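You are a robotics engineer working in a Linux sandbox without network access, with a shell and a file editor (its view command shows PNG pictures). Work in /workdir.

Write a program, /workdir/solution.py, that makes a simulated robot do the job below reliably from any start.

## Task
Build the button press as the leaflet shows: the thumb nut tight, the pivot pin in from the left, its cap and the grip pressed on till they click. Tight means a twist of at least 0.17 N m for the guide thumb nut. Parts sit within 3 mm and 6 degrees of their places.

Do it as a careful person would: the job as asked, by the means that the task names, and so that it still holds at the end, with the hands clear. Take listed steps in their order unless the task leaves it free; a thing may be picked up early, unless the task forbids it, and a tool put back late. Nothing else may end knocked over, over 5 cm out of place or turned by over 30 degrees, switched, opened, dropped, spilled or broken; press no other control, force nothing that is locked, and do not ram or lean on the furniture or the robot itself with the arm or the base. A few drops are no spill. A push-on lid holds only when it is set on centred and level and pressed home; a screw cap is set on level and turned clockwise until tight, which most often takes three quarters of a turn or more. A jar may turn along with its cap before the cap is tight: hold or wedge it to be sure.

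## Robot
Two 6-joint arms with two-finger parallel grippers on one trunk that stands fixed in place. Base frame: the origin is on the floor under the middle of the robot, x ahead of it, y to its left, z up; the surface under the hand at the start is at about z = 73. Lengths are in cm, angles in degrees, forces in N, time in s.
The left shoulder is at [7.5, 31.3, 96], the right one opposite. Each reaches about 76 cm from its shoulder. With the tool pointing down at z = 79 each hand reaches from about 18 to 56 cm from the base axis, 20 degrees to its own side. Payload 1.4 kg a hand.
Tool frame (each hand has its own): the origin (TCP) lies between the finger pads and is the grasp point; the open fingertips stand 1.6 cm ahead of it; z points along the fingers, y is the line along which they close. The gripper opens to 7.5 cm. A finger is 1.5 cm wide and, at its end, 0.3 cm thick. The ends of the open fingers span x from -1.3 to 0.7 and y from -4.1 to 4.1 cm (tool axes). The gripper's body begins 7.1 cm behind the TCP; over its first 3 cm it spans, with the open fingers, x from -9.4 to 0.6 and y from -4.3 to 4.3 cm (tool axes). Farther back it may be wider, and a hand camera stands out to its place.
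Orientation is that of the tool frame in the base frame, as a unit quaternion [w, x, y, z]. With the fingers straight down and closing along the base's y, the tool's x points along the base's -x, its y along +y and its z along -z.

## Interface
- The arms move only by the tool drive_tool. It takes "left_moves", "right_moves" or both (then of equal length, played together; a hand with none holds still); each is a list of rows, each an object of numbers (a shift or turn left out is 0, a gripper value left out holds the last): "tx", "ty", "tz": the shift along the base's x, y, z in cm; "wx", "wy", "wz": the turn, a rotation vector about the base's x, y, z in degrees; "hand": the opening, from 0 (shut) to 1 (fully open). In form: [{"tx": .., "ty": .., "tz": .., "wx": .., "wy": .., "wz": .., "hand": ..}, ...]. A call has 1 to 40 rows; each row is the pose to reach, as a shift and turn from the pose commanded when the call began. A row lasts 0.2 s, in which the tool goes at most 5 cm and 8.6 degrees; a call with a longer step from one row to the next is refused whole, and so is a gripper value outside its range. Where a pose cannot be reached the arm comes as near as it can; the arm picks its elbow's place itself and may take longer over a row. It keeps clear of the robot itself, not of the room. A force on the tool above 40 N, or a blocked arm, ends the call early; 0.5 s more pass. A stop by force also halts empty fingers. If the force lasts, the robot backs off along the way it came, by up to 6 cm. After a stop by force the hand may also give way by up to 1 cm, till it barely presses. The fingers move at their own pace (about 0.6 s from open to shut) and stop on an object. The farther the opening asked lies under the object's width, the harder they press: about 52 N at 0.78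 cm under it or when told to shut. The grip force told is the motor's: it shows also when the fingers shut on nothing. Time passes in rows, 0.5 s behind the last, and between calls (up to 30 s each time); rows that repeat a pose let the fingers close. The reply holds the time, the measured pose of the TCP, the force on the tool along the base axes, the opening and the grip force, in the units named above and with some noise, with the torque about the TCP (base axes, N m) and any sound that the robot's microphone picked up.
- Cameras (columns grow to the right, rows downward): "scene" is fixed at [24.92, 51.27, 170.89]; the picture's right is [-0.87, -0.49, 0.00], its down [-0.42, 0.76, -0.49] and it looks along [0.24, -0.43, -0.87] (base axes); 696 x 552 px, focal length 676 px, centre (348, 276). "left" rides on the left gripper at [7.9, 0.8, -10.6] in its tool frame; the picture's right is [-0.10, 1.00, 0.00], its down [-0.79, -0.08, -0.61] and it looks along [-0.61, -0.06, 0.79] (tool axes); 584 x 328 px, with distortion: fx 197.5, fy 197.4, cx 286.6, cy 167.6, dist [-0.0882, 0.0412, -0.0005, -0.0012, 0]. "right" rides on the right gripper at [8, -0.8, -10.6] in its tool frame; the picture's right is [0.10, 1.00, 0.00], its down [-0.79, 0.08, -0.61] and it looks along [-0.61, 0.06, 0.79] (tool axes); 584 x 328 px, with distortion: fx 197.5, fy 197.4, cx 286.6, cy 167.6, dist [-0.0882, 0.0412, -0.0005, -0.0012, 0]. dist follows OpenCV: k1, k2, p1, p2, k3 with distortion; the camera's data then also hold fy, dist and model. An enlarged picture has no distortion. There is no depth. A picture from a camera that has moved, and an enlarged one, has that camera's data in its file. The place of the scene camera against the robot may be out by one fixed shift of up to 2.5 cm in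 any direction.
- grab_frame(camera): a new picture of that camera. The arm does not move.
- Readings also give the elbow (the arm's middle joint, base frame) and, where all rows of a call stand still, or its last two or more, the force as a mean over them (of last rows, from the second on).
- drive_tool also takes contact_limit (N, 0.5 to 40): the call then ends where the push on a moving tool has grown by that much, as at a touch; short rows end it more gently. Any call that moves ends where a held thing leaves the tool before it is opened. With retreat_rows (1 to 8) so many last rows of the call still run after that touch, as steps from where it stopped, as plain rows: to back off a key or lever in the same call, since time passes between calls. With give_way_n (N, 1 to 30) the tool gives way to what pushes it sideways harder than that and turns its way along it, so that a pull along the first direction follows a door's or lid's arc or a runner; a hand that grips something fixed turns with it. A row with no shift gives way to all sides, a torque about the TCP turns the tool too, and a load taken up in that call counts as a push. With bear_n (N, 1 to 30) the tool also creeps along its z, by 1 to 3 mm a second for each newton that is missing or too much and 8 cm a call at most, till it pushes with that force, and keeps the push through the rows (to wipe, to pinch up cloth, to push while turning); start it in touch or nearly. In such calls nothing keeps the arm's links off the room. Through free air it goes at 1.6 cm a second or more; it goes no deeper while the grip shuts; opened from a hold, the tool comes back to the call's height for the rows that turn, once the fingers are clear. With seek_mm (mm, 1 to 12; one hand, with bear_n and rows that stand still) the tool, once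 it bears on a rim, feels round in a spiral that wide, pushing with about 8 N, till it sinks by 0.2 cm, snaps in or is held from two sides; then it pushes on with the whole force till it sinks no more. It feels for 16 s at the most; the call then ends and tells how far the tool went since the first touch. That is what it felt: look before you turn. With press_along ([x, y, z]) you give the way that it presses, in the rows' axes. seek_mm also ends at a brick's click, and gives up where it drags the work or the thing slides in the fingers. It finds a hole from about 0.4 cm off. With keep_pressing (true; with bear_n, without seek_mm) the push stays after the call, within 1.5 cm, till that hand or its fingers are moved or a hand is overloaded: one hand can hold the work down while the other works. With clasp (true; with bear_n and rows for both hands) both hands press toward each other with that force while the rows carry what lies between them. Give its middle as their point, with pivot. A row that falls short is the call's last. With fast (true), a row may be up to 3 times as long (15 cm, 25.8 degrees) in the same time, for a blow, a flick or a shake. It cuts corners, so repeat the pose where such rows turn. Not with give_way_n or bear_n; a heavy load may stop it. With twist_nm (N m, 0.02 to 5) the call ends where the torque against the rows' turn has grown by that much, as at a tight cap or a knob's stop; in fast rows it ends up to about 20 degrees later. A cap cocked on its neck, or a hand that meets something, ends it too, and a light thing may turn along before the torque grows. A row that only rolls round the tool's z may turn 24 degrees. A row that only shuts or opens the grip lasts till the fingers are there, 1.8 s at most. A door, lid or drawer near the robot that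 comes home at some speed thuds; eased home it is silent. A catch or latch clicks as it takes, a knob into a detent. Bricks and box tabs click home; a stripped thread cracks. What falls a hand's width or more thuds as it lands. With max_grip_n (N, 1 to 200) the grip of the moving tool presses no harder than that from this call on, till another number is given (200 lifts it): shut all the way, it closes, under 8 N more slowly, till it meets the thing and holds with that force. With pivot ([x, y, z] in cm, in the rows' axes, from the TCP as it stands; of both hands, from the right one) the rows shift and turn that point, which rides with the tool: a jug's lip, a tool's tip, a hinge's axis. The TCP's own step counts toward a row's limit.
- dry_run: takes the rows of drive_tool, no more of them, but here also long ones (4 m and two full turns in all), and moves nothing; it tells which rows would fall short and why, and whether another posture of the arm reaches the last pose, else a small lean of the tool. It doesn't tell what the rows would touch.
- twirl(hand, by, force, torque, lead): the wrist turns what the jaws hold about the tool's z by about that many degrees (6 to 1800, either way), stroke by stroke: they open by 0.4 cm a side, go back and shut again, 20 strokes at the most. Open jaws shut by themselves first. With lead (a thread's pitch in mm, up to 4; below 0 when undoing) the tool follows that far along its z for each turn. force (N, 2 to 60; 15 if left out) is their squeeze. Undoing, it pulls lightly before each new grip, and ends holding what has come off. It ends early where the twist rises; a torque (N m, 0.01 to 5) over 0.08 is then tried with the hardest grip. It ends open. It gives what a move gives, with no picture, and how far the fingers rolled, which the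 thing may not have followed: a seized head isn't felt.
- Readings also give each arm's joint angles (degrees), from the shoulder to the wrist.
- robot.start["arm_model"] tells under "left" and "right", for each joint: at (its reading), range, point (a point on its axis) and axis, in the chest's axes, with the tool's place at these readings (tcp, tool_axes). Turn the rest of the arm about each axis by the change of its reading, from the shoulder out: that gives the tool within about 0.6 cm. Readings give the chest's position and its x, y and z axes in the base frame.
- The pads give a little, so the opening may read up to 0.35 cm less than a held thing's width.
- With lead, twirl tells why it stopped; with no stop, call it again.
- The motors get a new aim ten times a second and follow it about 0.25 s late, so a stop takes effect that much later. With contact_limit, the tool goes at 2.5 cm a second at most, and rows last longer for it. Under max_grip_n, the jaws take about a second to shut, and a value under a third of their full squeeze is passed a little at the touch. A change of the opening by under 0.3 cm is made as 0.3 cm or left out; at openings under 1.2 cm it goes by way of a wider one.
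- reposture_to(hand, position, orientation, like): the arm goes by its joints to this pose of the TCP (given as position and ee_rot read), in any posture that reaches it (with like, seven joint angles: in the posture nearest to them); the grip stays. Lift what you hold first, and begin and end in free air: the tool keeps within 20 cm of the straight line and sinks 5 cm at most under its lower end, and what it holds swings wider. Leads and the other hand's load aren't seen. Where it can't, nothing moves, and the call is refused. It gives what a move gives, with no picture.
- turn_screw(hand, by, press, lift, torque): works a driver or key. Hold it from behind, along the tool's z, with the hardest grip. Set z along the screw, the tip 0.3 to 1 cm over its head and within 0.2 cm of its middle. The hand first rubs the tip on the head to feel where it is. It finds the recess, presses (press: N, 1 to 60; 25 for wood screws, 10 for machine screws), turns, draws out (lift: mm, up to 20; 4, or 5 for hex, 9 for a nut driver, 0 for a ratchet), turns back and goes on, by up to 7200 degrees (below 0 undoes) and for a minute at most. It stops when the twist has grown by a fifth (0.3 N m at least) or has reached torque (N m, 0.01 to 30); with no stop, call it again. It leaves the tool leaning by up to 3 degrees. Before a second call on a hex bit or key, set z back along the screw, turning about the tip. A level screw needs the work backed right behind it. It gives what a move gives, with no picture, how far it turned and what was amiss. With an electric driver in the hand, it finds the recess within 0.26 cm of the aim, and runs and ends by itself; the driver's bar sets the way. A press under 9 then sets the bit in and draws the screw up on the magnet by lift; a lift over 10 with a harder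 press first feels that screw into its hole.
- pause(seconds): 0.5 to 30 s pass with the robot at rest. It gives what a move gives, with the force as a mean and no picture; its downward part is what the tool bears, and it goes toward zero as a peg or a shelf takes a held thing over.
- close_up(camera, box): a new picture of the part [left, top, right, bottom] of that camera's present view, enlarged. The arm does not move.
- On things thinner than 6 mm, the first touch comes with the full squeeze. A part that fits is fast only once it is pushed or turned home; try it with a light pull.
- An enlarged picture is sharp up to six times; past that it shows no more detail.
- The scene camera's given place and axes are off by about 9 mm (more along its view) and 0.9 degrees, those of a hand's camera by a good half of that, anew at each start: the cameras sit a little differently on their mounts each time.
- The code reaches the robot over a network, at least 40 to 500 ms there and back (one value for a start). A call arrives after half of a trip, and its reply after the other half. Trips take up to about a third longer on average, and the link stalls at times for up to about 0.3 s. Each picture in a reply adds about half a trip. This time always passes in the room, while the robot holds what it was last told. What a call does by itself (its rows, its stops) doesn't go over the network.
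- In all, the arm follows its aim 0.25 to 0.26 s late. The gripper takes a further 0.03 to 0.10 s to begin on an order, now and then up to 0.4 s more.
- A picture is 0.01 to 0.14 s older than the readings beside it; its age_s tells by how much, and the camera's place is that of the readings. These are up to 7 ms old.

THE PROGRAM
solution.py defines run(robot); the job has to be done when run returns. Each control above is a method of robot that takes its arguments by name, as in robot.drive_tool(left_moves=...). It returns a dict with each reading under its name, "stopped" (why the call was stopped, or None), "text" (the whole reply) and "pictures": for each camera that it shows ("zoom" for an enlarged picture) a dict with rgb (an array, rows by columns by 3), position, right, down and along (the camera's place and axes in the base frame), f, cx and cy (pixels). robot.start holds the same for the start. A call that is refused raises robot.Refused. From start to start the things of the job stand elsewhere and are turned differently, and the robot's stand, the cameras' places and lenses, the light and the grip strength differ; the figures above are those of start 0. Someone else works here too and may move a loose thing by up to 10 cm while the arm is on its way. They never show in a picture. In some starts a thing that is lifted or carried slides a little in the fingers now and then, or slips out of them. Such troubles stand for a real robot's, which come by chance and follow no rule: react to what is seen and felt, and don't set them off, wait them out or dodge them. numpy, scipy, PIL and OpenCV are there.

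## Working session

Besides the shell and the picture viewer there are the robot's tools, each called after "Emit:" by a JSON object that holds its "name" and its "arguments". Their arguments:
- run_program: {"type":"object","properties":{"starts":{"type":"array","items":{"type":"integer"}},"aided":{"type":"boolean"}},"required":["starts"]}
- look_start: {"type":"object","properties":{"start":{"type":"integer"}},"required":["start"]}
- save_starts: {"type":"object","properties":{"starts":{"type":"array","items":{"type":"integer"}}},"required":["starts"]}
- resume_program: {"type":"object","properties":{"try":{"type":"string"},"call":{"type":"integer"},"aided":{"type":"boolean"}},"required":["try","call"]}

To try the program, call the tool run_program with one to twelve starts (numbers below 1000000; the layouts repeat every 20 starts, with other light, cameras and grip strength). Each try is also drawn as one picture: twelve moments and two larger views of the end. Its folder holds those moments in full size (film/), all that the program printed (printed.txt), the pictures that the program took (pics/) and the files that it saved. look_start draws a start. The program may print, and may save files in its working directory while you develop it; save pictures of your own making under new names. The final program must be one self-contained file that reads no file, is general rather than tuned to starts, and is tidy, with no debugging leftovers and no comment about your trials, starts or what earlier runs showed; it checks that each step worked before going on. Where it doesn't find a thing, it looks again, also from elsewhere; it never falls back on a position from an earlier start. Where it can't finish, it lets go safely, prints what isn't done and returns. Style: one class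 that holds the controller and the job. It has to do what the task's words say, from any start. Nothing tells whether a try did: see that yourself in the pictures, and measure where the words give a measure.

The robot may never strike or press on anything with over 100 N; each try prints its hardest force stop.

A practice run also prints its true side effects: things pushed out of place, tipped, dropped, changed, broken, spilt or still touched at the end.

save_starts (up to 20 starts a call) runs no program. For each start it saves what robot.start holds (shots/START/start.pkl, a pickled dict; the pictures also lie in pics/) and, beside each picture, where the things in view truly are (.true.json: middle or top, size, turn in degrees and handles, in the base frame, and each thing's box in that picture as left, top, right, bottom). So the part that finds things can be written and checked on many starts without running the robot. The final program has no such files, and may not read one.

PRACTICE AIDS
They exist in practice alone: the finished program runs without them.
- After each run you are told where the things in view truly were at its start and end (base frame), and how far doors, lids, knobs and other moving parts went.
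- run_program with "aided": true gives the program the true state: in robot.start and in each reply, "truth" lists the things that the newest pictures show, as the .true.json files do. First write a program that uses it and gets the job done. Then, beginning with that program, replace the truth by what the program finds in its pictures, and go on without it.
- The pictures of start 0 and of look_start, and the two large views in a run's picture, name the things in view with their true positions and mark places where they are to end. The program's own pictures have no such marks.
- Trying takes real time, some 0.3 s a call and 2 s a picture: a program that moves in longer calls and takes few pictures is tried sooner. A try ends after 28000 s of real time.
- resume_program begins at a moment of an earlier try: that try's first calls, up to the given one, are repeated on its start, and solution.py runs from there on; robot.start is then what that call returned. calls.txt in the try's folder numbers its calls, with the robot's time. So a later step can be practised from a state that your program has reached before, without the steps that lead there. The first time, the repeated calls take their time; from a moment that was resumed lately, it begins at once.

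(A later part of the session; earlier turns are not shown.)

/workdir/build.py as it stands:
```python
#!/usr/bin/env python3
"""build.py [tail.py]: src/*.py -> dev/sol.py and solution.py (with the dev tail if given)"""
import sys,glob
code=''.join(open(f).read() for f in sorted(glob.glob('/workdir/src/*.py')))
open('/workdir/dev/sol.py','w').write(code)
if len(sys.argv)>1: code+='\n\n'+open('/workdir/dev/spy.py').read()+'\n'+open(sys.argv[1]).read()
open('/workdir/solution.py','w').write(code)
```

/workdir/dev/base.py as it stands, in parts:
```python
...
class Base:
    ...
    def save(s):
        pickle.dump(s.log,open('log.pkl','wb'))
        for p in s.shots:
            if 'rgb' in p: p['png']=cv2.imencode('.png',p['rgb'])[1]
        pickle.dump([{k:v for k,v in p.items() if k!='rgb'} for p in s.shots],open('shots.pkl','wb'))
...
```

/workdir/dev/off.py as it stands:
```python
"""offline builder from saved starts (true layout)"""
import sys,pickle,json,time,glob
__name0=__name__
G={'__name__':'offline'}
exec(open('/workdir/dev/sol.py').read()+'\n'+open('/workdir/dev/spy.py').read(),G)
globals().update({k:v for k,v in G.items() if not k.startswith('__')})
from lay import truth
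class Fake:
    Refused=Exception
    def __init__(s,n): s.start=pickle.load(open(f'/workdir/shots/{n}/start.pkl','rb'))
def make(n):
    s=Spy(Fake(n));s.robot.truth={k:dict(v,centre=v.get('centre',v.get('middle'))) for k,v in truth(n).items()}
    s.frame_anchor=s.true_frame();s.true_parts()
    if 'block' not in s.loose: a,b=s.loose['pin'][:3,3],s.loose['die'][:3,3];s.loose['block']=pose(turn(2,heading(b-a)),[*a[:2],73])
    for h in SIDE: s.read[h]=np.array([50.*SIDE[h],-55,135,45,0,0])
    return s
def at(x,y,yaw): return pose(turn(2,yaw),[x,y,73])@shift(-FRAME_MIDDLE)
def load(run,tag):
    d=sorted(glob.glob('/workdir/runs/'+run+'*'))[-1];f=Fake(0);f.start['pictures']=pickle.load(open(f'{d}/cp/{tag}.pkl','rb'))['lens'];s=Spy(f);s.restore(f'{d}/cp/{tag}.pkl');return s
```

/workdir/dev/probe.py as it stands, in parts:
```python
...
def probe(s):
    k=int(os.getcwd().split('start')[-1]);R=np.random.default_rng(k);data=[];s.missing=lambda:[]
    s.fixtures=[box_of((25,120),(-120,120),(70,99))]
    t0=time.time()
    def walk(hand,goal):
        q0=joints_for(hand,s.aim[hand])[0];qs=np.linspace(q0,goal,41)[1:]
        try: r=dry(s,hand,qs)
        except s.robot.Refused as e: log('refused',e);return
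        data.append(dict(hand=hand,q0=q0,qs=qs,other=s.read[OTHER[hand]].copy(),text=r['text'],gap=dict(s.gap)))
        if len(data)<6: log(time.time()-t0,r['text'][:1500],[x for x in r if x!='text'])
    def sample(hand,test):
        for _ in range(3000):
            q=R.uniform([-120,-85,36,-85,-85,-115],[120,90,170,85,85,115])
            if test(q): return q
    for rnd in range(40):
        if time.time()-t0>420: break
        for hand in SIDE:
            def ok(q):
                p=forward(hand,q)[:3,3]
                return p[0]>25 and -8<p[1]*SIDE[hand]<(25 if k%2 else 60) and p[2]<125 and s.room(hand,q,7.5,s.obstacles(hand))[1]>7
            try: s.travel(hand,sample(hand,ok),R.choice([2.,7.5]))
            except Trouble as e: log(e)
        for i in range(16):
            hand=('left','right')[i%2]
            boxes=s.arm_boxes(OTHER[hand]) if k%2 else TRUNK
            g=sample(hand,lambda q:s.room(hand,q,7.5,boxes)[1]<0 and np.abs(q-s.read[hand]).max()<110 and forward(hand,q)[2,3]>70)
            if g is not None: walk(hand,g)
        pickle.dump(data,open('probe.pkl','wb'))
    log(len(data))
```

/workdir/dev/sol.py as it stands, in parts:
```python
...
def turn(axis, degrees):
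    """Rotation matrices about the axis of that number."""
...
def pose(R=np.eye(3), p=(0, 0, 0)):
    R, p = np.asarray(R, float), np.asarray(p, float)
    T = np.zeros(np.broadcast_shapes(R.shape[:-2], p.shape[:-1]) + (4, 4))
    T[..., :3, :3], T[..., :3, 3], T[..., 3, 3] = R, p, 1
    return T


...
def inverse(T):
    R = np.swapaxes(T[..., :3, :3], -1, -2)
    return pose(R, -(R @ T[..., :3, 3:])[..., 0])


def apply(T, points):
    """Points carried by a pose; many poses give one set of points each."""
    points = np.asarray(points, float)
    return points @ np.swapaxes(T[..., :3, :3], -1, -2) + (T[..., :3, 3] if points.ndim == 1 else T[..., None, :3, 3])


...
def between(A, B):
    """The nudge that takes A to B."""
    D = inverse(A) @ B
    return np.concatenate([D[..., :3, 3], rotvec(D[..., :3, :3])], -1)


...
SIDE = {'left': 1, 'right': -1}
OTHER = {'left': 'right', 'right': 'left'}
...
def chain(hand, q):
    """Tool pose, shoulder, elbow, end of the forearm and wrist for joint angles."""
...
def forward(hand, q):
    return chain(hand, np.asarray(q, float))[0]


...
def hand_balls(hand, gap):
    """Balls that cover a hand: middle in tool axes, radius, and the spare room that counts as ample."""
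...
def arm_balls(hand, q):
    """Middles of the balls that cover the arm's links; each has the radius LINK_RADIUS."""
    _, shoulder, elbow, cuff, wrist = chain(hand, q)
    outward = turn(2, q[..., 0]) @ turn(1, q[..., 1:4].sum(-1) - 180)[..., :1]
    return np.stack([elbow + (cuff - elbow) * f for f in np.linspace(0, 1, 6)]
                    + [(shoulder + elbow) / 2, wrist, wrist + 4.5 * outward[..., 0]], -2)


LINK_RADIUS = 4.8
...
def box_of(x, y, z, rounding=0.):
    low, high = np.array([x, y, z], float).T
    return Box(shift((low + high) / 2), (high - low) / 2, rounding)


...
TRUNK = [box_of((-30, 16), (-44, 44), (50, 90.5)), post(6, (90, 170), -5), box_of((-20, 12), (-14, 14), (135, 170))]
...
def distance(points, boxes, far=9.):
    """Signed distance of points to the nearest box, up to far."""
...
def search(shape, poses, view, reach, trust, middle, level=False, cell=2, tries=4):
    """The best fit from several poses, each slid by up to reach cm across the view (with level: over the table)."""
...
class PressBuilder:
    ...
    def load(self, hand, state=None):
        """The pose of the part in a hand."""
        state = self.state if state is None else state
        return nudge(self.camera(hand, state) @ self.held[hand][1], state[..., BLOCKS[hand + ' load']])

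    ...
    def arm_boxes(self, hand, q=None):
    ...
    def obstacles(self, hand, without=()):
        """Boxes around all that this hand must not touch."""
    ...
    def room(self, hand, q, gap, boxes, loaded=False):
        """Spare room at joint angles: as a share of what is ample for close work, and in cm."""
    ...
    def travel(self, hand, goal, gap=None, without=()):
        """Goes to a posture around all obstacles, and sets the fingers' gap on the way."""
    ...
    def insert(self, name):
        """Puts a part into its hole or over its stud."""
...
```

Emit:
{"name": "run_program", "arguments": {"starts": [0,1,3,4], "aided": true}}

```text
start 0: the program ran to its end; ended at 0 s after 0 calls; force stops 0; side effects: none; picture: runs/043_start0/film.png
truly, at the start (base frame, cm): press frame middle [53.7, 4.1, 85.1], turned -170.0 degrees; lower die middle [50.7, 23.6, 76.4], turned -101.0 degrees; guide bush middle [65.9, 26.4, 74.8], turned -135.0 degrees; return spring middle [32.4, 13.0, 74.2], turned -112.0 degrees; press ram middle [35.1, 36.2, 78.0], turned 2.0 degrees; press lever middle [40.7, -22.8, 74.0], turned -1.0 degrees; pivot pin middle [51.8, 29.0, 77.0], turned -101.0 degrees; edge guide middle [58.5, -18.9, 74.1], turned -127.0 degrees; pivot cap middle [46.7, -23.6, 73.8], turned -147.0 degrees; lever grip middle [43.1, -39.2, 74.4], turned 68.0 degrees; guide thumb nut middle [49.5, -29.1, 73.9], turned 0.0 degrees; torn waist middle [39.0, -71.0, 74.7], turned -90.0 degrees; die block middle [51.8, 29.0, 74.6], turned -101.0 degrees; new waist middle [50.0, -71.0, 74.7], turned -90.0 degrees
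truly, at the end (base frame, cm): press frame middle [53.7, 4.1, 85.1], turned -170.0 degrees; lower die middle [50.7, 23.6, 76.4], turned -101.0 degrees; guide bush middle [65.9, 26.4, 74.8], turned -135.0 degrees; return spring middle [32.4, 13.0, 74.2], turned -112.0 degrees; press ram middle [35.1, 36.2, 78.0], turned 2.0 degrees; press lever middle [40.7, -22.8, 74.0], turned -1.0 degrees; pivot pin middle [51.8, 29.0, 77.0], turned -101.0 degrees; edge guide middle [58.5, -18.9, 74.1], turned -127.0 degrees; pivot cap middle [46.7, -23.6, 73.8], turned -147.0 degrees; lever grip middle [43.1, -39.2, 74.4], turned 68.0 degrees; guide thumb nut middle [49.5, -29.1, 73.9], turned 0.0 degrees; torn waist middle [39.0, -71.0, 74.7], turned -90.0 degrees; die block middle [51.8, 29.0, 74.6], turned -101.0 degrees; new waist middle [50.0, -71.0, 74.7], turned -90.0 degrees
CRASH ward
    return chain(hand, np.asarray(q, float))[0]
           ~~~~~^^^^^^^^^^^^^^^^^^^^^^^^^^^^
  File "solution.py", line 124, in chain
    out = np.stack([np.cos(a[..., 0]), np.sin(a[..., 0]), 0 * a[..., 0]], -1)
                           ~^^^^^^^^
IndexError: invalid index to scalar variable.

start 1: the program ran to its end; ended at 0 s after 0 calls; force stops 0; side effects: none; picture: runs/043_start1/film.png
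truly, at the start (base frame, cm): press frame middle [51.7, -5.7, 85.1], turned -13.0 degrees; lower die middle [53.2, 13.9, 76.4], turned -87.0 degrees; guide bush middle [45.1, 13.9, 74.8], turned -98.0 degrees; return spring middle [61.7, 10.2, 74.2], turned 133.0 degrees; press ram middle [41.1, 29.5, 78.0], turned -163.0 degrees; press lever middle [35.7, -30.1, 74.0], turned 11.0 degrees; pivot pin middle [53.0, 19.4, 77.0], turned -87.0 degrees; edge guide middle [73.7, -26.5, 74.1], turned -77.0 degrees; pivot cap middle [52.7, -29.3, 73.8], turned 89.0 degrees; lever grip middle [46.2, -32.4, 74.4], turned 27.0 degrees; guide thumb nut middle [61.5, -23.9, 73.9], turned -149.0 degrees; die block middle [53.0, 19.4, 74.6], turned -87.0 degrees
truly, at the end (base frame, cm): press frame middle [51.7, -5.7, 85.1], turned -13.0 degrees; lower die middle [53.2, 13.9, 76.4], turned -87.0 degrees; guide bush middle [45.1, 13.9, 74.8], turned -98.0 degrees; return spring middle [61.7, 10.2, 74.2], turned 133.0 degrees; press ram middle [41.1, 29.5, 78.0], turned -163.0 degrees; press lever middle [35.7, -30.1, 74.0], turned 11.0 degrees; pivot pin middle [53.0, 19.4, 77.0], turned -87.0 degrees; edge guide middle [73.7, -26.5, 74.1], turned -77.0 degrees; pivot cap middle [52.7, -29.3, 73.8], turned 89.0 degrees; lever grip middle [46.2, -32.4, 74.4], turned 27.0 degrees; guide thumb nut middle [61.5, -23.9, 73.9], turned -149.0 degrees; die block middle [53.0, 19.4, 74.6], turned -87.0 degrees
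CRASH ward
    return chain(hand, np.asarray(q, float))[0]
           ~~~~~^^^^^^^^^^^^^^^^^^^^^^^^^^^^
  File "solution.py", line 124, in chain
    out = np.stack([np.cos(a[..., 0]), np.sin(a[..., 0]), 0 * a[..., 0]], -1)
                           ~^^^^^^^^
IndexError: invalid index to scalar variable.

start 3: the program ran to its end; ended at 0 s after 0 calls; force stops 0; side effects: none; picture: runs/043_start3/film.png
truly, at the start (base frame, cm): press frame middle [49.3, -12.7, 85.1], turned -87.0 degrees; lower die middle [45.3, 7.1, 76.4], turned -87.0 degrees; guide bush middle [34.0, 21.4, 74.8], turned -100.0 degrees; return spring middle [29.9, -4.2, 74.2], turned 41.0 degrees; press ram middle [52.9, 21.7, 78.0], turned 144.0 degrees; press lever middle [34.8, -25.6, 74.0], turned -2.0 degrees; pivot pin middle [45.1, 12.6, 77.0], turned -87.0 degrees; edge guide middle [39.9, -54.3, 74.1], turned -12.0 degrees; pivot cap middle [49.3, -30.1, 73.8], turned 38.0 degrees; lever grip middle [56.9, -38.7, 74.4], turned 19.0 degrees; guide thumb nut middle [32.7, -42.9, 73.9], turned -13.0 degrees; pink coat button middle [56.2, 48.2, 74.2], turned 146.0 degrees; die block middle [45.1, 12.6, 74.6], turned -87.0 degrees; blue coat button middle [56.3, 52.5, 74.2], turned -82.0 degrees; black coat button middle [60.5, 48.1, 74.2], turned 12.0 degrees; teal coat button middle [60.3, 52.4, 74.2], turned -28.0 degrees
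truly, at the end (base frame, cm): press frame middle [49.3, -12.7, 85.1], turned -87.0 degrees; lower die middle [45.3, 7.1, 76.4], turned -87.0 degrees; guide bush middle [34.0, 21.4, 74.8], turned -100.0 degrees; return spring middle [29.9, -4.2, 74.2], turned 41.0 degrees; press ram middle [52.9, 21.7, 78.0], turned 144.0 degrees; press lever middle [34.8, -25.6, 74.0], turned -2.0 degrees; pivot pin middle [45.1, 12.6, 77.0], turned -87.0 degrees; edge guide middle [39.9, -54.3, 74.1], turned -12.0 degrees; pivot cap middle [49.3, -30.1, 73.8], turned 38.0 degrees; lever grip middle [56.9, -38.7, 74.4], turned 19.0 degrees; guide thumb nut middle [32.7, -42.9, 73.9], turned -13.0 degrees; pink coat button middle [56.2, 48.2, 74.2], turned 146.0 degrees; die block middle [45.1, 12.6, 74.6], turned -87.0 degrees; blue coat button middle [56.3, 52.5, 74.2], turned -82.0 degrees; black coat button middle [60.5, 48.1, 74.2], turned 12.0 degrees; teal coat button middle [60.3, 52.4, 74.2], turned -28.0 degrees
CRASH ward
    return chain(hand, np.asarray(q, float))[0]
           ~~~~~^^^^^^^^^^^^^^^^^^^^^^^^^^^^
  File "solution.py", line 124, in chain
    out = np.stack([np.cos(a[..., 0]), np.sin(a[..., 0]), 0 * a[..., 0]], -1)
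                           ~^^^^^^^^
IndexError: invalid index to scalar variable.

start 4: the program ran to its end; ended at 0 s after 0 calls; force stops 0; side effects: none; picture: runs/043_start4/film.png
truly, at the start (base frame, cm): press frame middle [52.7, -7.7, 85.1], turned 168.0 degrees; lower die middle [55.6, 12.5, 76.4], turned -73.0 degrees; guide bush middle [37.9, 23.2, 74.8], turned -123.0 degrees; return spring middle [35.0, 4.1, 74.2], turned -68.0 degrees; press ram middle [67.5, 24.3, 78.0], turned -103.0 degrees; press lever middle [36.9, -27.3, 74.0], turned 2.0 degrees; pivot pin middle [53.9, 17.8, 77.0], turned -73.0 degrees; edge guide middle [72.0, -46.7, 74.1], turned 36.0 degrees; pivot cap middle [54.9, -26.8, 73.8], turned 25.0 degrees; lever grip middle [58.3, -35.4, 74.4], turned -27.0 degrees; guide thumb nut middle [45.7, -26.8, 73.9], turned -115.0 degrees
truly, at the end (base frame, cm): press frame middle [52.7, -7.7, 85.1], turned 168.0 degrees; lower die middle [55.6, 12.5, 76.4], turned -73.0 degrees; guide bush middle [37.9, 23.2, 74.8], turned -123.0 degrees; return spring middle [35.0, 4.1, 74.2], turned -68.0 degrees; press ram middle [67.5, 24.3, 78.0], turned -103.0 degrees; press lever middle [36.9, -27.3, 74.0], turned 2.0 degrees; pivot pin middle [53.9, 17.8, 77.0], turned -73.0 degrees; edge guide middle [72.0, -46.7, 74.1], turned 36.0 degrees; pivot cap middle [54.9, -26.8, 73.8], turned 25.0 degrees; lever grip middle [58.3, -35.4, 74.4], turned -27.0 degrees; guide thumb nut middle [45.7, -26.8, 73.9], turned -115.0 degrees
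CRASH ward
    return chain(hand, np.asarray(q, float))[0]
           ~~~~~^^^^^^^^^^^^^^^^^^^^^^^^^^^^
  File "solution.py", line 124, in chain
    out = np.stack([np.cos(a[..., 0]), np.sin(a[..., 0]), 0 * a[..., 0]], -1)
                           ~^^^^^^^^
IndexError: invalid index to scalar variable.
```

```bash
cd /workdir; python - <<'E'
s=open('dev/probe.py').read()
s=s.replace("""        for _ in range(3000):
            q=R.uniform([-120,-85,36,-85,-85,-115],[120,90,170,85,85,115])
            if test(q): return q
""","""        qs=R.uniform([-120,-85,36,-85,-85,-115],[120,90,170,85,85,115],(6000,6))
        return next((q for q in qs[forward(hand,qs)[:,2,3]>75] if test(q)),None)
""")
s=s.replace("""            try: s.travel(hand,sample(hand,ok),R.choice([2.,7.5]))
""","""            g=sample(hand,ok)
            try: g is not None and s.travel(hand,g,R.choice([2.,7.5]))
""").replace("s.room(hand,q,7.5,s.obstacles(hand))[1]>7","s.room(hand,q,7.5,s.obstacles(hand))[1]>4").replace("range(16)","range(24)").replace("range(40)","range(80)")
open('dev/probe.py','w').write(s)
E
python build.py dev/probe.py; cd dev; cat > /tmp/t.py <<'E'
import sys;sys.path.insert(0,'/workdir/dev')
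from off import *
s=make(0);R=np.random.default_rng(0);s.fixtures=[box_of((25,120),(-120,120),(70,99))]
def sample(hand,test):
    qs=R.uniform([-120,-85,36,-85,-85,-115],[120,90,170,85,85,115],(6000,6))
    return next((q for q in qs[forward(hand,qs)[:,2,3]>75] if test(q)),None)
for hand in SIDE:
  def ok(q):
    p=forward(hand,q)[:3,3]
    return p[0]>25 and -8<p[1]*SIDE[hand]<25 and p[2]<125 and s.room(hand,q,7.5,s.obstacles(hand))[1]>4
  t=time.time();print(sample(hand,ok),time.time()-t)
E
python /tmp/t.py
```

```text
[-18.3   17.6   52.44  73.74  31.29  74.47] 0.01701188087463379
[ 40.41 -11.02  89.33  42.38 -34.11  52.65] 0.03303122520446777
```

Emit:
{"name": "run_program", "arguments": {"starts": [1,4], "aided": true}}

```text
start 1: the program ran to its end; ended at 465 s after 991 calls; force stops 0; side effects: none; picture: runs/044_start1/film.png
truly, at the start (base frame, cm): press frame middle [51.7, -5.7, 85.1], turned -13.0 degrees; lower die middle [53.2, 13.9, 76.4], turned -87.0 degrees; guide bush middle [45.1, 13.9, 74.8], turned -98.0 degrees; return spring middle [61.7, 10.2, 74.2], turned 133.0 degrees; press ram middle [41.1, 29.5, 78.0], turned -163.0 degrees; press lever middle [35.7, -30.1, 74.0], turned 11.0 degrees; pivot pin middle [53.0, 19.4, 77.0], turned -87.0 degrees; edge guide middle [73.7, -26.5, 74.1], turned -77.0 degrees; pivot cap middle [52.7, -29.3, 73.8], turned 89.0 degrees; lever grip middle [46.2, -32.4, 74.4], turned 27.0 degrees; guide thumb nut middle [61.5, -23.9, 73.9], turned -149.0 degrees; die block middle [53.0, 19.4, 74.6], turned -87.0 degrees
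truly, at the end (base frame, cm): press frame middle [51.7, -5.7, 85.1], turned -13.0 degrees; lower die middle [53.2, 13.9, 76.4], turned -87.0 degrees; guide bush middle [45.1, 13.9, 74.8], turned -98.0 degrees; return spring middle [61.7, 10.2, 74.2], turned 133.0 degrees; press ram middle [41.1, 29.5, 78.0], turned -163.0 degrees; press lever middle [35.7, -30.1, 74.0], turned 11.0 degrees; pivot pin middle [53.0, 19.4, 77.0], turned -87.0 degrees; edge guide middle [73.7, -26.5, 74.1], turned -77.0 degrees; pivot cap middle [52.7, -29.3, 73.8], turned 89.0 degrees; lever grip middle [46.2, -32.4, 74.4], turned 27.0 degrees; guide thumb nut middle [61.5, -23.9, 73.9], turned -149.0 degrees; die block middle [53.0, 19.4, 74.6], turned -87.0 degrees

start 4: the program ran to its end; ended at 541 s after 1302 calls; force stops 0; side effects: none; picture: runs/044_start4/film.png
truly, at the start (base frame, cm): press frame middle [52.7, -7.7, 85.1], turned 168.0 degrees; lower die middle [55.6, 12.5, 76.4], turned -73.0 degrees; guide bush middle [37.9, 23.2, 74.8], turned -123.0 degrees; return spring middle [35.0, 4.1, 74.2], turned -68.0 degrees; press ram middle [67.5, 24.3, 78.0], turned -103.0 degrees; press lever middle [36.9, -27.3, 74.0], turned 2.0 degrees; pivot pin middle [53.9, 17.8, 77.0], turned -73.0 degrees; edge guide middle [72.0, -46.7, 74.1], turned 36.0 degrees; pivot cap middle [54.9, -26.8, 73.8], turned 25.0 degrees; lever grip middle [58.3, -35.4, 74.4], turned -27.0 degrees; guide thumb nut middle [45.7, -26.8, 73.9], turned -115.0 degrees
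truly, at the end (base frame, cm): press frame middle [52.7, -7.7, 85.1], turned 168.0 degrees; lower die middle [55.6, 12.5, 76.4], turned -73.0 degrees; guide bush middle [37.9, 23.2, 74.8], turned -123.0 degrees; return spring middle [35.0, 4.1, 74.2], turned -68.0 degrees; press ram middle [67.5, 24.3, 78.0], turned -103.0 degrees; press lever middle [36.9, -27.3, 74.0], turned 2.0 degrees; pivot pin middle [53.9, 17.8, 77.0], turned -73.0 degrees; edge guide middle [72.0, -46.7, 74.1], turned 36.0 degrees; pivot cap middle [54.9, -26.8, 73.8], turned 25.0 degrees; lever grip middle [58.3, -35.4, 74.4], turned -27.0 degrees; guide thumb nut middle [45.7, -26.8, 73.9], turned -115.0 degrees
```

```bash
cd /workdir; head -c 2500 runs/044_start1/log.txt; echo; grep -c "would meet" runs/044_start*/log.txt; cat > /tmp/t.py <<'E'
import pickle,re,collections
for k in (1,4):
    D=pickle.load(open(f'/workdir/runs/044_start{k}/probe.pkl','rb'));c=collections.Counter()
    for d in D:
        m=re.findall(r'row (\d+): ([^;]*);',d['text']);c[m[0][1] if m else None]+=1
    print(len(D),c)
E
python /tmp/t.py
```

```text
6.534140110015869 left hand would fall short: row 34, 35, 36, 37, 38, 39, 40 (row 34: the arm would meet the other arm; short by 0.7 cm and 1.0 degrees; no clear posture reaches the last pose from here; it does with the tool turned by [-14.0, -8.0, -25.0] degrees about the base axes) ['stopped', 'left hand would fall short', 'truth', 'pictures']
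7.128337144851685 right hand would fall short: row 39, 40 (row 39: the arm would meet the other arm; short by 0.7 cm and 2.0 degrees; no clear posture reaches the last pose from here; it does with the tool turned by [8.0, -8.0, 10.0] degrees about the base axes) ['stopped', 'right hand would fall short', 'truth', 'pictures']
7.541166067123413 left hand would fall short: row 33, 34, 35, 36, 37, 38, 39, 40 (row 33: the arm would meet the other arm; short by 0.4 cm and 1.0 degrees; no clear posture reaches the last pose from here) ['stopped', 'left hand would fall short', 'truth', 'pictures']
7.7584521770477295 right hand would fall short: row 33, 34, 35, 36, 37, 38, 39, 40 (row 33: the arm would meet the other arm; short by 0.4 cm and 1.0 degrees; no clear posture reaches the last pose from here; it does with the tool turned by [-3.0, 9.0, 29.0] degrees about the base axes) ['stopped', 'right hand would fall short', 'truth', 'pictures']
7.909441232681274 every row is in reach ['stopped', 'every row is in reach', 'truth', 'pictures']
912
[#79 t=462 real=429 cpu=99] END

runs/044_start1/log.txt:4
runs/044_start4/log.txt:1
912 Counter({'the arm would meet the other arm': 696, None: 171, "the arm would meet the robot's body": 42, "the arm can't take that pose from this posture": 2, 'joint 4 at its end (1 is at the shoulder)': 1})
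1200 Counter({"the arm would meet the robot's body": 657, None: 430, 'the arm would meet the other arm': 84, 'joint 4 at its end (1 is at the shoulder)': 8, 'the arm is stretched': 7, "the arm can't take that pose from this posture": 6, 'joint 6 at its end (1 is at the shoulder)': 5, 'joint 3 at its end (1 is at the shoulder)': 2, 'joint 4, 5 at its end (1 is at the shoulder)': 1})
```

```bash
cd /workdir/dev; export OMP_NUM_THREADS=1 OPENBLAS_NUM_THREADS=1; cat > selfc.py <<'E'
from off import *
import re
def data():
    out=[]
    for k in (1,4):
        for d in pickle.load(open(f'/workdir/runs/044_start{k}/probe.pkl','rb')):
            m=re.search(r'row (\d+): ([^;]*); short by ([\d.]+) cm and ([\d.]+)',d['text'])
            qs=np.r_[d['q0'][None],d['qs']];d['free']=qs;d['kind']=None
            if m:
                n=int(m[1]);d['free']=qs[:n];T=forward(d['hand'],qs[n-1:n+1]);step=np.linalg.norm(between(*T).reshape(2,3),axis=1)
                f=np.clip(float(m[3])/step[0] if step[0]>.8 else float(m[4])/step[1],0,1);d['edge']=qs[n]+(qs[n-1]-qs[n])*max(f-.1,0);d['bad']=qs[n];d['n']=n
                d['kind']='body' if 'body' in m[2] else 'arm' if 'other' in m[2] else 'x'
            out.append(d)
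    return out
D=data();s=make(0)
def parts(hand,q,gap):
    b=hand_balls(hand,gap);return np.r_[apply(forward(hand,q),b[:,:3]),arm_balls(hand,q)],np.r_[b[:,3],[LINK_RADIUS]*9],len(b)
E
cat > /tmp/t.py <<'E'
import sys;sys.path.insert(0,'/workdir/dev')
from selfc import *
import matplotlib;matplotlib.use('Agg');import matplotlib.pyplot as plt
E
python /tmp/t.py 2>&1 | tail -1; cat > /tmp/t.py <<'E'
import sys;sys.path.insert(0,'/workdir/dev')
from selfc import *
import collections
for kind in ('body','arm'):
  rows=collections.defaultdict(list)
  for d in D:
    if d['kind']!=kind or d['n']<3: continue
    h=d['hand'];s.read[OTHER[h]]=d['other'];s.gap=d['gap'];P,r,n=parts(h,d['edge'],d['gap'][h])
    boxes=TRUNK if kind=='body' else s.arm_boxes(OTHER[h])
    dist=np.array([distance(P,[b],30)-r for b in boxes]);j,i=np.unravel_index(dist.argmin(),dist.shape)
    lab='link%d'%(i-n) if i>=n else 'cam' if i>=n-7 else 'motor' if i>=n-10 else 'rail' if i>=n-60 else 'finger'
    rows[(j if kind=='body' else ['tip','fing','rail','motor','cam','stalk','upper','fore','wl','wm'][j],lab)].append(dist.min())
  for k,v in sorted(rows.items()):
    if len(v)>3 or max(v)>5: print(kind,k,len(v),np.percentile(v,[0,10,50,90,100]).round(1))
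E
python /tmp/t.py
```

```text
ModuleNotFoundError: No module named 'matplotlib'
body (np.int64(0), 'cam') 153 [-7.2 -4.8 -1.3  0.4  7.6]
body (np.int64(0), 'finger') 237 [-10.4  -4.5  -1.1   0.3   5.7]
body (np.int64(0), 'link5') 7 [-4.9 -4.5 -2.7 -1.1 -0.8]
body (np.int64(0), 'link6') 1 [5.6 5.6 5.6 5.6 5.6]
body (np.int64(0), 'link7') 16 [-5.4 -3.8 -1.7  0.8  3.8]
body (np.int64(0), 'motor') 5 [-3.6 -3.4 -3.1 -1.  -0.9]
body (np.int64(0), 'rail') 30 [-4.7 -2.8 -1.4 -0.5  2.2]
body (np.int64(1), 'cam') 11 [-3.9 -3.7 -3.5 -3.2 -3.2]
body (np.int64(1), 'finger') 17 [-4.  -3.5 -3.  -2.6 -1.5]
body (np.int64(1), 'link0') 22 [-2.4 -1.9 -1.   0.5  1.7]
body (np.int64(1), 'link4') 11 [-4.1 -4.1 -3.8 -3.4 -3.3]
body (np.int64(1), 'link5') 8 [-2.8 -2.8 -2.7 -2.5 -2.4]
body (np.int64(1), 'link7') 4 [-4.5 -4.4 -4.  -3.7 -3.6]
body (np.int64(1), 'rail') 5 [-5.4 -4.8 -4.  -3.6 -3.5]
body (np.int64(2), 'cam') 9 [-12.1 -10.8  -7.6  -3.4  -1.8]
body (np.int64(2), 'finger') 60 [-11.1  -9.3  -6.4  -4.5  -2.9]
body (np.int64(2), 'link5') 24 [-7.3 -6.4 -3.9  0.4  0.8]
body (np.int64(2), 'link8') 49 [-10.2  -8.7  -5.5  -1.9  -0.8]
body (np.int64(2), 'rail') 14 [-9.3 -8.4 -6.7 -4.6 -1.6]
arm ('cam', 'finger') 8 [-1.4 -1.3 -1.1 -0.5  0.4]
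arm ('cam', 'link1') 4 [3.2 3.3 3.5 4.2 4.4]
arm ('cam', 'link7') 5 [-2.5 -2.3 -1.9 -1.5 -1.3]
arm ('cam', 'link8') 11 [-3.1 -2.4 -1.4  0.4  0.4]
arm ('cam', 'motor') 6 [-4.4 -4.3 -3.5 -2.1 -2. ]
arm ('cam', 'rail') 4 [-1.  -0.9 -0.7  0.   0.3]
arm ('fing', 'link7') 4 [-4.  -3.5 -2.3 -1.5 -1.2]
arm ('fing', 'link8') 18 [-3.8 -2.9 -2.1 -0.4  0.4]
arm ('fing', 'motor') 16 [-5.  -4.5 -4.  -3.4 -3.4]
arm ('fore', 'cam') 13 [-1.5 -0.2  1.1  3.5  3.9]
arm ('fore', 'finger') 103 [-4.1 -1.5 -0.   1.9  4.9]
arm ('fore', 'link8') 6 [-1.6 -1.  -0.   2.3  3.9]
arm ('fore', 'rail') 9 [-1.2 -1.   0.1  2.9  4.9]
arm ('motor', 'cam') 9 [-2.6 -2.5 -1.6 -0.8 -0.6]
arm ('motor', 'finger') 26 [-3.4 -2.7 -0.8  0.   0.6]
arm ('rail', 'cam') 17 [-3.9 -3.9 -2.4  0.2  0.9]
arm ('rail', 'finger') 120 [-3.5 -3.4 -2.7 -0.9  0.7]
arm ('rail', 'link5') 6 [-1.7 -1.5 -0.6 -0.4 -0.2]
arm ('rail', 'link7') 6 [-3.5 -3.1 -2.4 -2.  -1.8]
arm ('rail', 'link8') 32 [-3.3 -2.8 -1.5 -0.1  0.2]
arm ('rail', 'motor') 16 [-5.  -4.4 -3.8 -3.  -1.5]
arm ('rail', 'rail') 35 [-3.5 -3.4 -2.6 -0.9 -0.4]
arm ('stalk', 'finger') 9 [-0.8 -0.7 -0.6 -0.   0. ]
arm ('tip', 'cam') 4 [-2.2 -2.2 -2.  -1.6 -1.5]
arm ('tip', 'link4') 8 [-1.2 -0.7 -0.4  3.   3.3]
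arm ('tip', 'link5') 16 [-0.7 -0.3  0.   0.2  0.4]
arm ('tip', 'link7') 10 [-2.8 -2.7 -2.3 -1.5 -0.4]
arm ('tip', 'link8') 51 [-3.3 -2.6 -1.4  0.1  0.8]
arm ('tip', 'motor') 24 [-5.3 -3.8 -2.6 -1.1 -0.5]
arm ('upper', 'cam') 8 [-1.5 -1.2 -0.5  1.6  3.8]
arm ('upper', 'finger') 52 [-1.8 -1.2 -0.4  0.3  1.5]
arm ('upper', 'link7') 4 [-1.9 -1.8 -1.4  0.1  0.6]
arm ('upper', 'link8') 6 [-1.4 -1.  -0.   1.   2. ]
arm ('upper', 'rail') 19 [-2.3 -1.7 -0.7  0.6  1.7]
arm ('wl', 'finger') 17 [-1.4 -1.2 -0.9 -0.2  0.1]
arm ('wl', 'rail') 5 [-2.  -1.9 -1.7 -0.7 -0.3]
arm ('wm', 'finger') 35 [-0.8 -0.5  0.2  1.3  1.6]
```

```bash
cd /workdir/dev; export OMP_NUM_THREADS=1 OPENBLAS_NUM_THREADS=1; cat >> selfc.py <<'E'
def frames(hand,q):
    T,sh,el,cu,wr=chain(hand,q);R=turn(2,q[...,0]);c=np.cumsum(q[...,1:4],-1)
    return np.stack([pose(R@turn(1,c[...,0]),sh),pose(R@turn(1,c[...,1]),el),pose(R@turn(1,c[...,2]),cu),pose(R@turn(1,c[...,2])@turn(0,-q[...,4]),wr),T],-3)
def segd(a,b,c,d):
    u,v,w=b-a,d-c,a-c;A,B,C,Dd,E=[(x*y).sum(-1) for x,y in((u,u),(u,v),(v,v),(u,w),(v,w))]
    s_=np.clip((B*E-C*Dd)/(A*C-B*B+1e-9),0,1);t=np.clip((B*s_+E)/(C+1e-9),0,1);s_=np.clip((B*t-Dd)/(A+1e-9),0,1)
    return np.linalg.norm(w+u*s_[...,None]-v*t[...,None],axis=-1)
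E
cat > /tmp/t.py <<'E'
import sys;sys.path.insert(0,'/workdir/dev')
from selfc import *
from scipy.optimize import least_squares
A=[d for d in D if d['kind']=='arm' and d['n']>2]
Fa=np.array([frames(d['hand'],d['edge']) for d in A]);Fb=np.array([frames(OTHER[d['hand']],d['other']) for d in A])
print(apply(inverse(Fa[0,1]),Fa[0,2,:3,3]),apply(inverse(Fa[0,3]),Fa[0,4,:3,3]))
caps=[(0,[0,0,0],[0,0,26.4],4),(1,[-6,0,2],[-6,0,24.5],4),(1,[0,0,0],[-6,0,2],4),(2,[0,0,0],[0,0,7.4],4),(3,[0,0,0],[-4.4,0,4],4),(4,[-4.4,0,-14],[-4.4,0,-8],4),(4,[-3,0,-6],[0,0,0],3),(4,[0,0,-12],[8,0,-12],2)]
L=[c[0] for c in caps];x0=np.array([[*c[1],*c[2],c[3]] for c in caps],float)
def ends(F,x): 
    G=F[:,L];return [np.einsum('nkij,kj->nki',G[...,:3,:3],x[:,o:o+3])+G[...,:3,3] for o in(0,3)]
def dist(x):
    x=x.reshape(-1,7);a,b=ends(Fa,x);c,d=ends(Fb,x)
    return segd(a[:,:,None],b[:,:,None],c[:,None],d[:,None])-x[:,6,None]-x[:,6]
r=least_squares(lambda x:np.r_[dist(x).min((1,2)),.05*(x-x0.ravel())],x0.ravel(),loss='soft_l1',f_scale=.5)
print(r.x.reshape(-1,7));e=dist(r.x).min((1,2));print(np.percentile(e,[0,1,10,50,90,99,100]))
E
python /tmp/t.py
```

```text
[-6.   0.  24.5] [ 3.86  2.11 16.63]
[[ -1.33  -1.53  -3.51  -0.29   3.58  32.32   5.08]
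 [ -4.83   0.76   2.1   -6.57  -0.18  27.3    4.82]
 [ -2.49  -3.52   1.63 -10.04  -1.02   6.86   5.32]
 [  3.18   2.64  -4.35  -0.45  -0.14   9.81   2.47]
 [ -4.93  -0.07  -0.74  -7.21   0.03   0.05   3.48]
 [ -6.58  -1.31 -11.42  -9.47   4.62  -5.81   0.53]
 [ -3.96  -6.07  -4.61  -0.2    1.9    0.57   1.1 ]
 [ -0.64   2.19 -11.24   9.69  -0.28 -11.97   0.45]]
[-4.16 -2.46 -1.14 -0.02  1.18  2.78  3.49]
```

```bash
cd /workdir/dev; export OMP_NUM_THREADS=1 OPENBLAS_NUM_THREADS=1; cat > /tmp/t.py <<'E'
import sys;sys.path.insert(0,'/workdir/dev')
from selfc import *
from scipy.optimize import least_squares
A=[d for d in D if d['kind']=='arm' and d['n']>2]
Fa=np.array([frames(d['hand'],d['edge']) for d in A]);Fb=np.array([frames(OTHER[d['hand']],d['other']) for d in A])
caps=[(0,[0,0,0],[0,0,26.4],4),(1,[-6,0,2],[-6,0,24.5],4),(1,[0,0,0],[-6,0,2],4),(2,[0,0,0],[-4,0,7.4],3.5),(3,[0,0,0],[0,0,4],3.5),(4,[-4.4,0,-14],[-4.4,0,-8],3.5),(4,[-4.4,0,-7],[0,0,0],2.),(4,[0,0,-12],[8,0,-12],1.5),(4,[-8,0,-8],[0,0,-8],2.5),(4,[-4.4,-3,-8],[-4.4,3,-8],2.)]
L=[c[0] for c in caps];x0=np.array([[*c[1],*c[2],c[3]] for c in caps],float)
W=np.full(x0.shape,.1);W[:,[1,4]]=2
def ends(F,x): 
    G=F[:,L];return [np.einsum('nkij,kj->nki',G[...,:3,:3],x[:,o:o+3])+G[...,:3,3] for o in(0,3)]
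def dist(x):
    x=x.reshape(-1,7);a,b=ends(Fa,x);c,d=ends(Fb,x)
    return segd(a[:,:,None],b[:,:,None],c[:,None],d[:,None])-x[:,6,None]-x[:,6]
r=least_squares(lambda x:np.r_[dist(x).min((1,2)),W.ravel()*(x-x0.ravel())],x0.ravel(),loss='soft_l1',f_scale=.5)
print(r.x.reshape(-1,7));E=dist(r.x);e=E.min((1,2));print(np.percentile(e,[0,1,10,50,90,99,100]))
import collections;R=collections.defaultdict(list)
for m,d in zip(E,A): R[tuple(sorted(map(int,np.unravel_index(m.argmin(),m.shape))))].append(m.min())
for k,v in sorted(R.items()):
    if len(v)>5: print(k,len(v),np.percentile(v,[0,10,50,90,100]).round(1))
np.save('/tmp/caps.npy',r.x)
# body
B=[d for d in D if d['kind']=='body' and d['n']>2];Fa=np.array([frames(d['hand'],d['edge']) for d in B]);x=r.x.reshape(-1,7);a,b=ends(Fa,x)
P=a[:,:,None]+(b-a)[:,:,None]*np.linspace(0,1,8)[:,None]
dd=np.array([distance(P,[bx],40).min(-1)-x[:,6] for bx in TRUNK]).transpose(1,0,2);dd[:,0,0]=99
R=collections.defaultdict(list)
for m,d,p in zip(dd,B,P):
    j,i=np.unravel_index(m.argmin(),m.shape);R[int(j),int(i)].append(m.min())
    if m.min()>3.5: print(j,i,m.min().round(1),d['hand'],d['edge'].round(),p[i,distance(p[i],[TRUNK[j]],40).argmin()],forward(d['hand'],d['edge'])[:3,3])
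for k,v in sorted(R.items()):
    if len(v)>3: print(k,len(v),np.percentile(v,[0,10,50,90,100]).round(1))
E
python /tmp/t.py | head -90
```

```text
[[  0.05  -0.4   -2.95  -0.11   0.21  23.94   4.36]
 [ -4.49   0.21   2.12  -7.11   0.07  25.95   4.64]
 [ -4.16   1.12   1.    -4.89  -0.49   1.84   7.7 ]
 [  2.2    0.14   2.16  -6.85   0.01   7.03   3.59]
 [ -0.98  -0.38   0.45  -0.72   0.14   0.94   3.21]
 [ -7.57  -0.06 -17.36  -2.15   8.06 -10.28   0.51]
 [ -4.52   0.66  -2.39  -0.09   1.98   1.44   0.77]
 [  0.02  -0.02 -14.73   9.97   0.24 -12.23   0.36]
 [-10.74   0.02  -7.59   4.71  -0.78  -9.19   0.23]
 [ -4.94  -5.61  -3.89  -9.1    5.01  -6.09   0.64]]
[-3.59 -2.36 -0.9  -0.02  1.16  2.64  3.38]
(0, 3) 7 [-0.8 -0.6 -0.3  0.3  1.1]
(0, 6) 23 [-1.1 -0.7  0.1  1.2  1.7]
(0, 7) 6 [-0.1 -0.   0.1  1.3  2.2]
(0, 8) 9 [-1.  -0.8  0.   1.1  1.7]
(0, 9) 27 [-3.6 -2.1 -0.5  2.1  2.6]
(1, 3) 12 [-1.7 -0.7 -0.3  0.4  0.7]
(1, 5) 8 [-2.3 -1.9 -0.1  0.8  1.1]
(1, 6) 87 [-2.1 -0.8 -0.   1.1  2.1]
(1, 7) 12 [-1.5 -0.8 -0.   0.4  0.5]
(1, 9) 34 [-2.5 -1.4  0.   1.4  2.9]
(2, 3) 13 [-1.8 -1.2  0.   1.   1.1]
(2, 6) 19 [-1.6 -1.1  0.1  1.6  2.8]
(2, 7) 16 [-1.7 -0.9 -0.   0.3  0.7]
(2, 9) 15 [-3.3 -0.8 -0.   2.3  3.4]
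(3, 3) 7 [-0.9 -0.7 -0.3  0.3  0.8]
(3, 5) 9 [-2.2 -1.5 -0.3  0.5  1.5]
(3, 6) 96 [-3.3 -0.9 -0.   1.5  2.7]
(3, 7) 17 [-0.8 -0.7 -0.   0.8  1.4]
(3, 8) 15 [-1.9 -1.   0.3  1.1  1.2]
(3, 9) 56 [-2.3 -0.9  0.2  1.2  2.8]
(4, 6) 48 [-1.3 -1.  -0.1  1.1  1.3]
(4, 7) 9 [-0.6 -0.6 -0.1  0.4  0.6]
(4, 9) 21 [-0.6 -0.3  0.1  0.9  2.9]
(5, 6) 19 [-1.  -0.7  0.1  1.4  2.7]
(5, 8) 6 [-0.5 -0.3  0.3  1.   1.2]
(5, 9) 11 [-0.7 -0.6 -0.   0.4  1.3]
(6, 7) 13 [-0.7 -0.6 -0.1  0.8  2.1]
(6, 8) 37 [-1.  -0.5 -0.   0.8  1.9]
(6, 9) 15 [-1.2 -1.   0.   0.7  1.7]
(7, 8) 11 [-0.5 -0.5 -0.1  0.4  0.7]
(7, 9) 6 [-0.6 -0.4  0.1  1.6  1.9]
(8, 8) 6 [-0.5 -0.4 -0.1  0.1  0.2]
(8, 9) 31 [-0.8 -0.7  0.1  0.6  1.8]
(9, 9) 10 [-1.2 -1.2 -0.3  0.3  1.1]
0 7 4.4 right [ 31. -69. 156.  26. -74. -19.] [ 14.69 -28.1   95.22] [ 24.47 -37.01 103.82]
0 7 8.5 left [ 14. -29. 145.  40. -57.   4.] [11.28 27.1  99.38] [25.28 20.22 97.02]
0 6 3.7 left [ -9. -60. 143.  69.  -0.  87.] [17.7  23.71 94.64] [18.71 23.35 96.84]
0 6 6.5 right [-48. -32. 142.  42.   9.   6.] [ 23.19 -42.68  91.44] [ 21.27 -43.79  92.49]
1 2 3.7 right [-49. -48. 148.  41.  67.  28.] [ -3.69 -17.36 117.57] [ 26.3  -31.03 100.34]
0 8 6.7 right [-23. -13. 143.  45.  43.  -7.] [ 17.84 -29.29  97.15] [ 25.33 -25.51  91.07]
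0 7 4.3 right [ 47. -47. 150.  29. -46. -13.] [ 11.92 -24.73  95.11] [ 27.45 -23.25  97.5 ]
0 7 4.6 right [ 45. -59. 153.  25.  -7. -10.] [  9.99 -22.96  95.46] [ 23.13 -14.66  98.14]
0 6 4.4 right [-56. -25. 138.  51.  14.   2.] [ 21.11 -41.59  91.02] [ 19.09 -42.65  91.93]
0 7 5.1 right [-22. -28. 146.  33.   8.  -3.] [ 13.11 -31.05  95.95] [ 26.97 -35.55  89.89]
0 7 9.0 right [ 57. -56. 144.  38.  21. -10.] [  4.91 -23.96  99.86] [ 11.26  -9.53 100.51]
0 9 3.8 right [ 12. -11. 138.  72.  60.   2.] [ 18.75 -18.9   94.05] [ 13.58 -13.78  98.3 ]
0 7 3.7 left [ 12. -64. 149.  66.  67.  75.] [15.15 30.54 94.53] [12.71 45.33 99.44]
0 7 5.7 left [ 36. -45. 149.  33.  11.  -8.] [ 9.06 35.98 96.56] [21.24 45.75 94.24]
0 9 7.5 right [ 36. -68. 146.  68. -29.  75.] [ 12.56 -25.34  98.69] [ 21.36 -33.48  99.81]
0 6 3.6 right [ 66. -17. 134.  69.  42.  30.] [  0.19 -14.13  94.89] [  2.63 -14.26  94.68]
0 9 4.9 right [-107.   -8.  153.   20.   44.  -53.] [  6.29 -49.5   85.85] [ 13.69 -52.62  88.4 ]
0 6 4.3 right [-55. -29. 135.  68.  21.   7.] [ 19.53 -35.43  94.09] [ 17.65 -36.85  94.73]
0 7 7.9 left [ 23. -50. 147.  38.  44.  -1.] [ 8.26 34.75 98.75] [17.48 47.55 99.43]
0 6 4.4 left [ 51. -27. 136.  74.  43.  48.] [ 3.59 44.42 95.6 ] [ 6.03 44.25 95.64]
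0 7 8.3 right [ 59.  47.  62.  62.  -5. -16.] [20.55  1.84 97.91] [29.9   9.56 87.81]
0 7 6.7 left [ 15. -33. 145.  36. -22.   7.] [12.87 28.8  97.56] [28.01 28.99 93.09]
0 6 5.1 right [ 23. -10. 135.  60. -27. -11.] [ 21.91 -29.61  88.69] [ 22.05 -30.69  90.88]
0 7 7.9 right [ -8. -38. 143.  40.  23.   2.] [ 12.03 -29.39  98.72] [ 27.18 -26.64  95.25]
(0, 1) 7 [-5.2 -5.  -2.  -0.7 -0.6]
(0, 3) 15 [-4.2 -3.2 -1.4  1.6  2.5]
(0, 4) 9 [-3.7 -2.1 -0.5  0.6  1.6]
(0, 5) 24 [-4.1 -3.6 -0.9  1.5  2.8]
(0, 6) 137 [-11.3  -4.2  -0.7   2.2   6.5]
(0, 7) 145 [-6.7 -3.3 -0.1  2.3  9. ]
(0, 8) 41 [-2.7 -2.  -0.6  1.3  6.7]
(0, 9) 75 [-8.  -3.4 -1.1  1.5  7.5]
(1, 1) 23 [-4.4 -4.  -3.1 -2.5 -2.4]
(1, 2) 50 [-7.  -6.5 -5.5 -3.8  3.7]
(1, 6) 6 [-4.2 -2.9 -1.1 -0.6 -0.5]
(1, 7) 11 [-4.6 -3.2 -2.8 -2.4 -1.4]
(1, 9) 9 [-4.3 -3.7 -2.1 -0.7  0.1]
(2, 1) 17 [-8.6 -8.1 -6.5 -4.8 -3.9]
(2, 3) 47 [-10.   -8.2  -6.   -3.2  -1.1]
(2, 5) 8 [-10.1  -8.6  -6.3  -4.3  -3. ]
(2, 6) 13 [-10.7 -10.5  -6.1  -3.4  -3. ]
(2, 7) 7 [-11.8 -10.8  -7.7  -4.   -0.5]
(2, 8) 5 [-8.  -7.6 -6.3 -5.6 -5.6]
(2, 9) 40 [-9.4 -8.4 -6.1 -4.4 -1.7]
```

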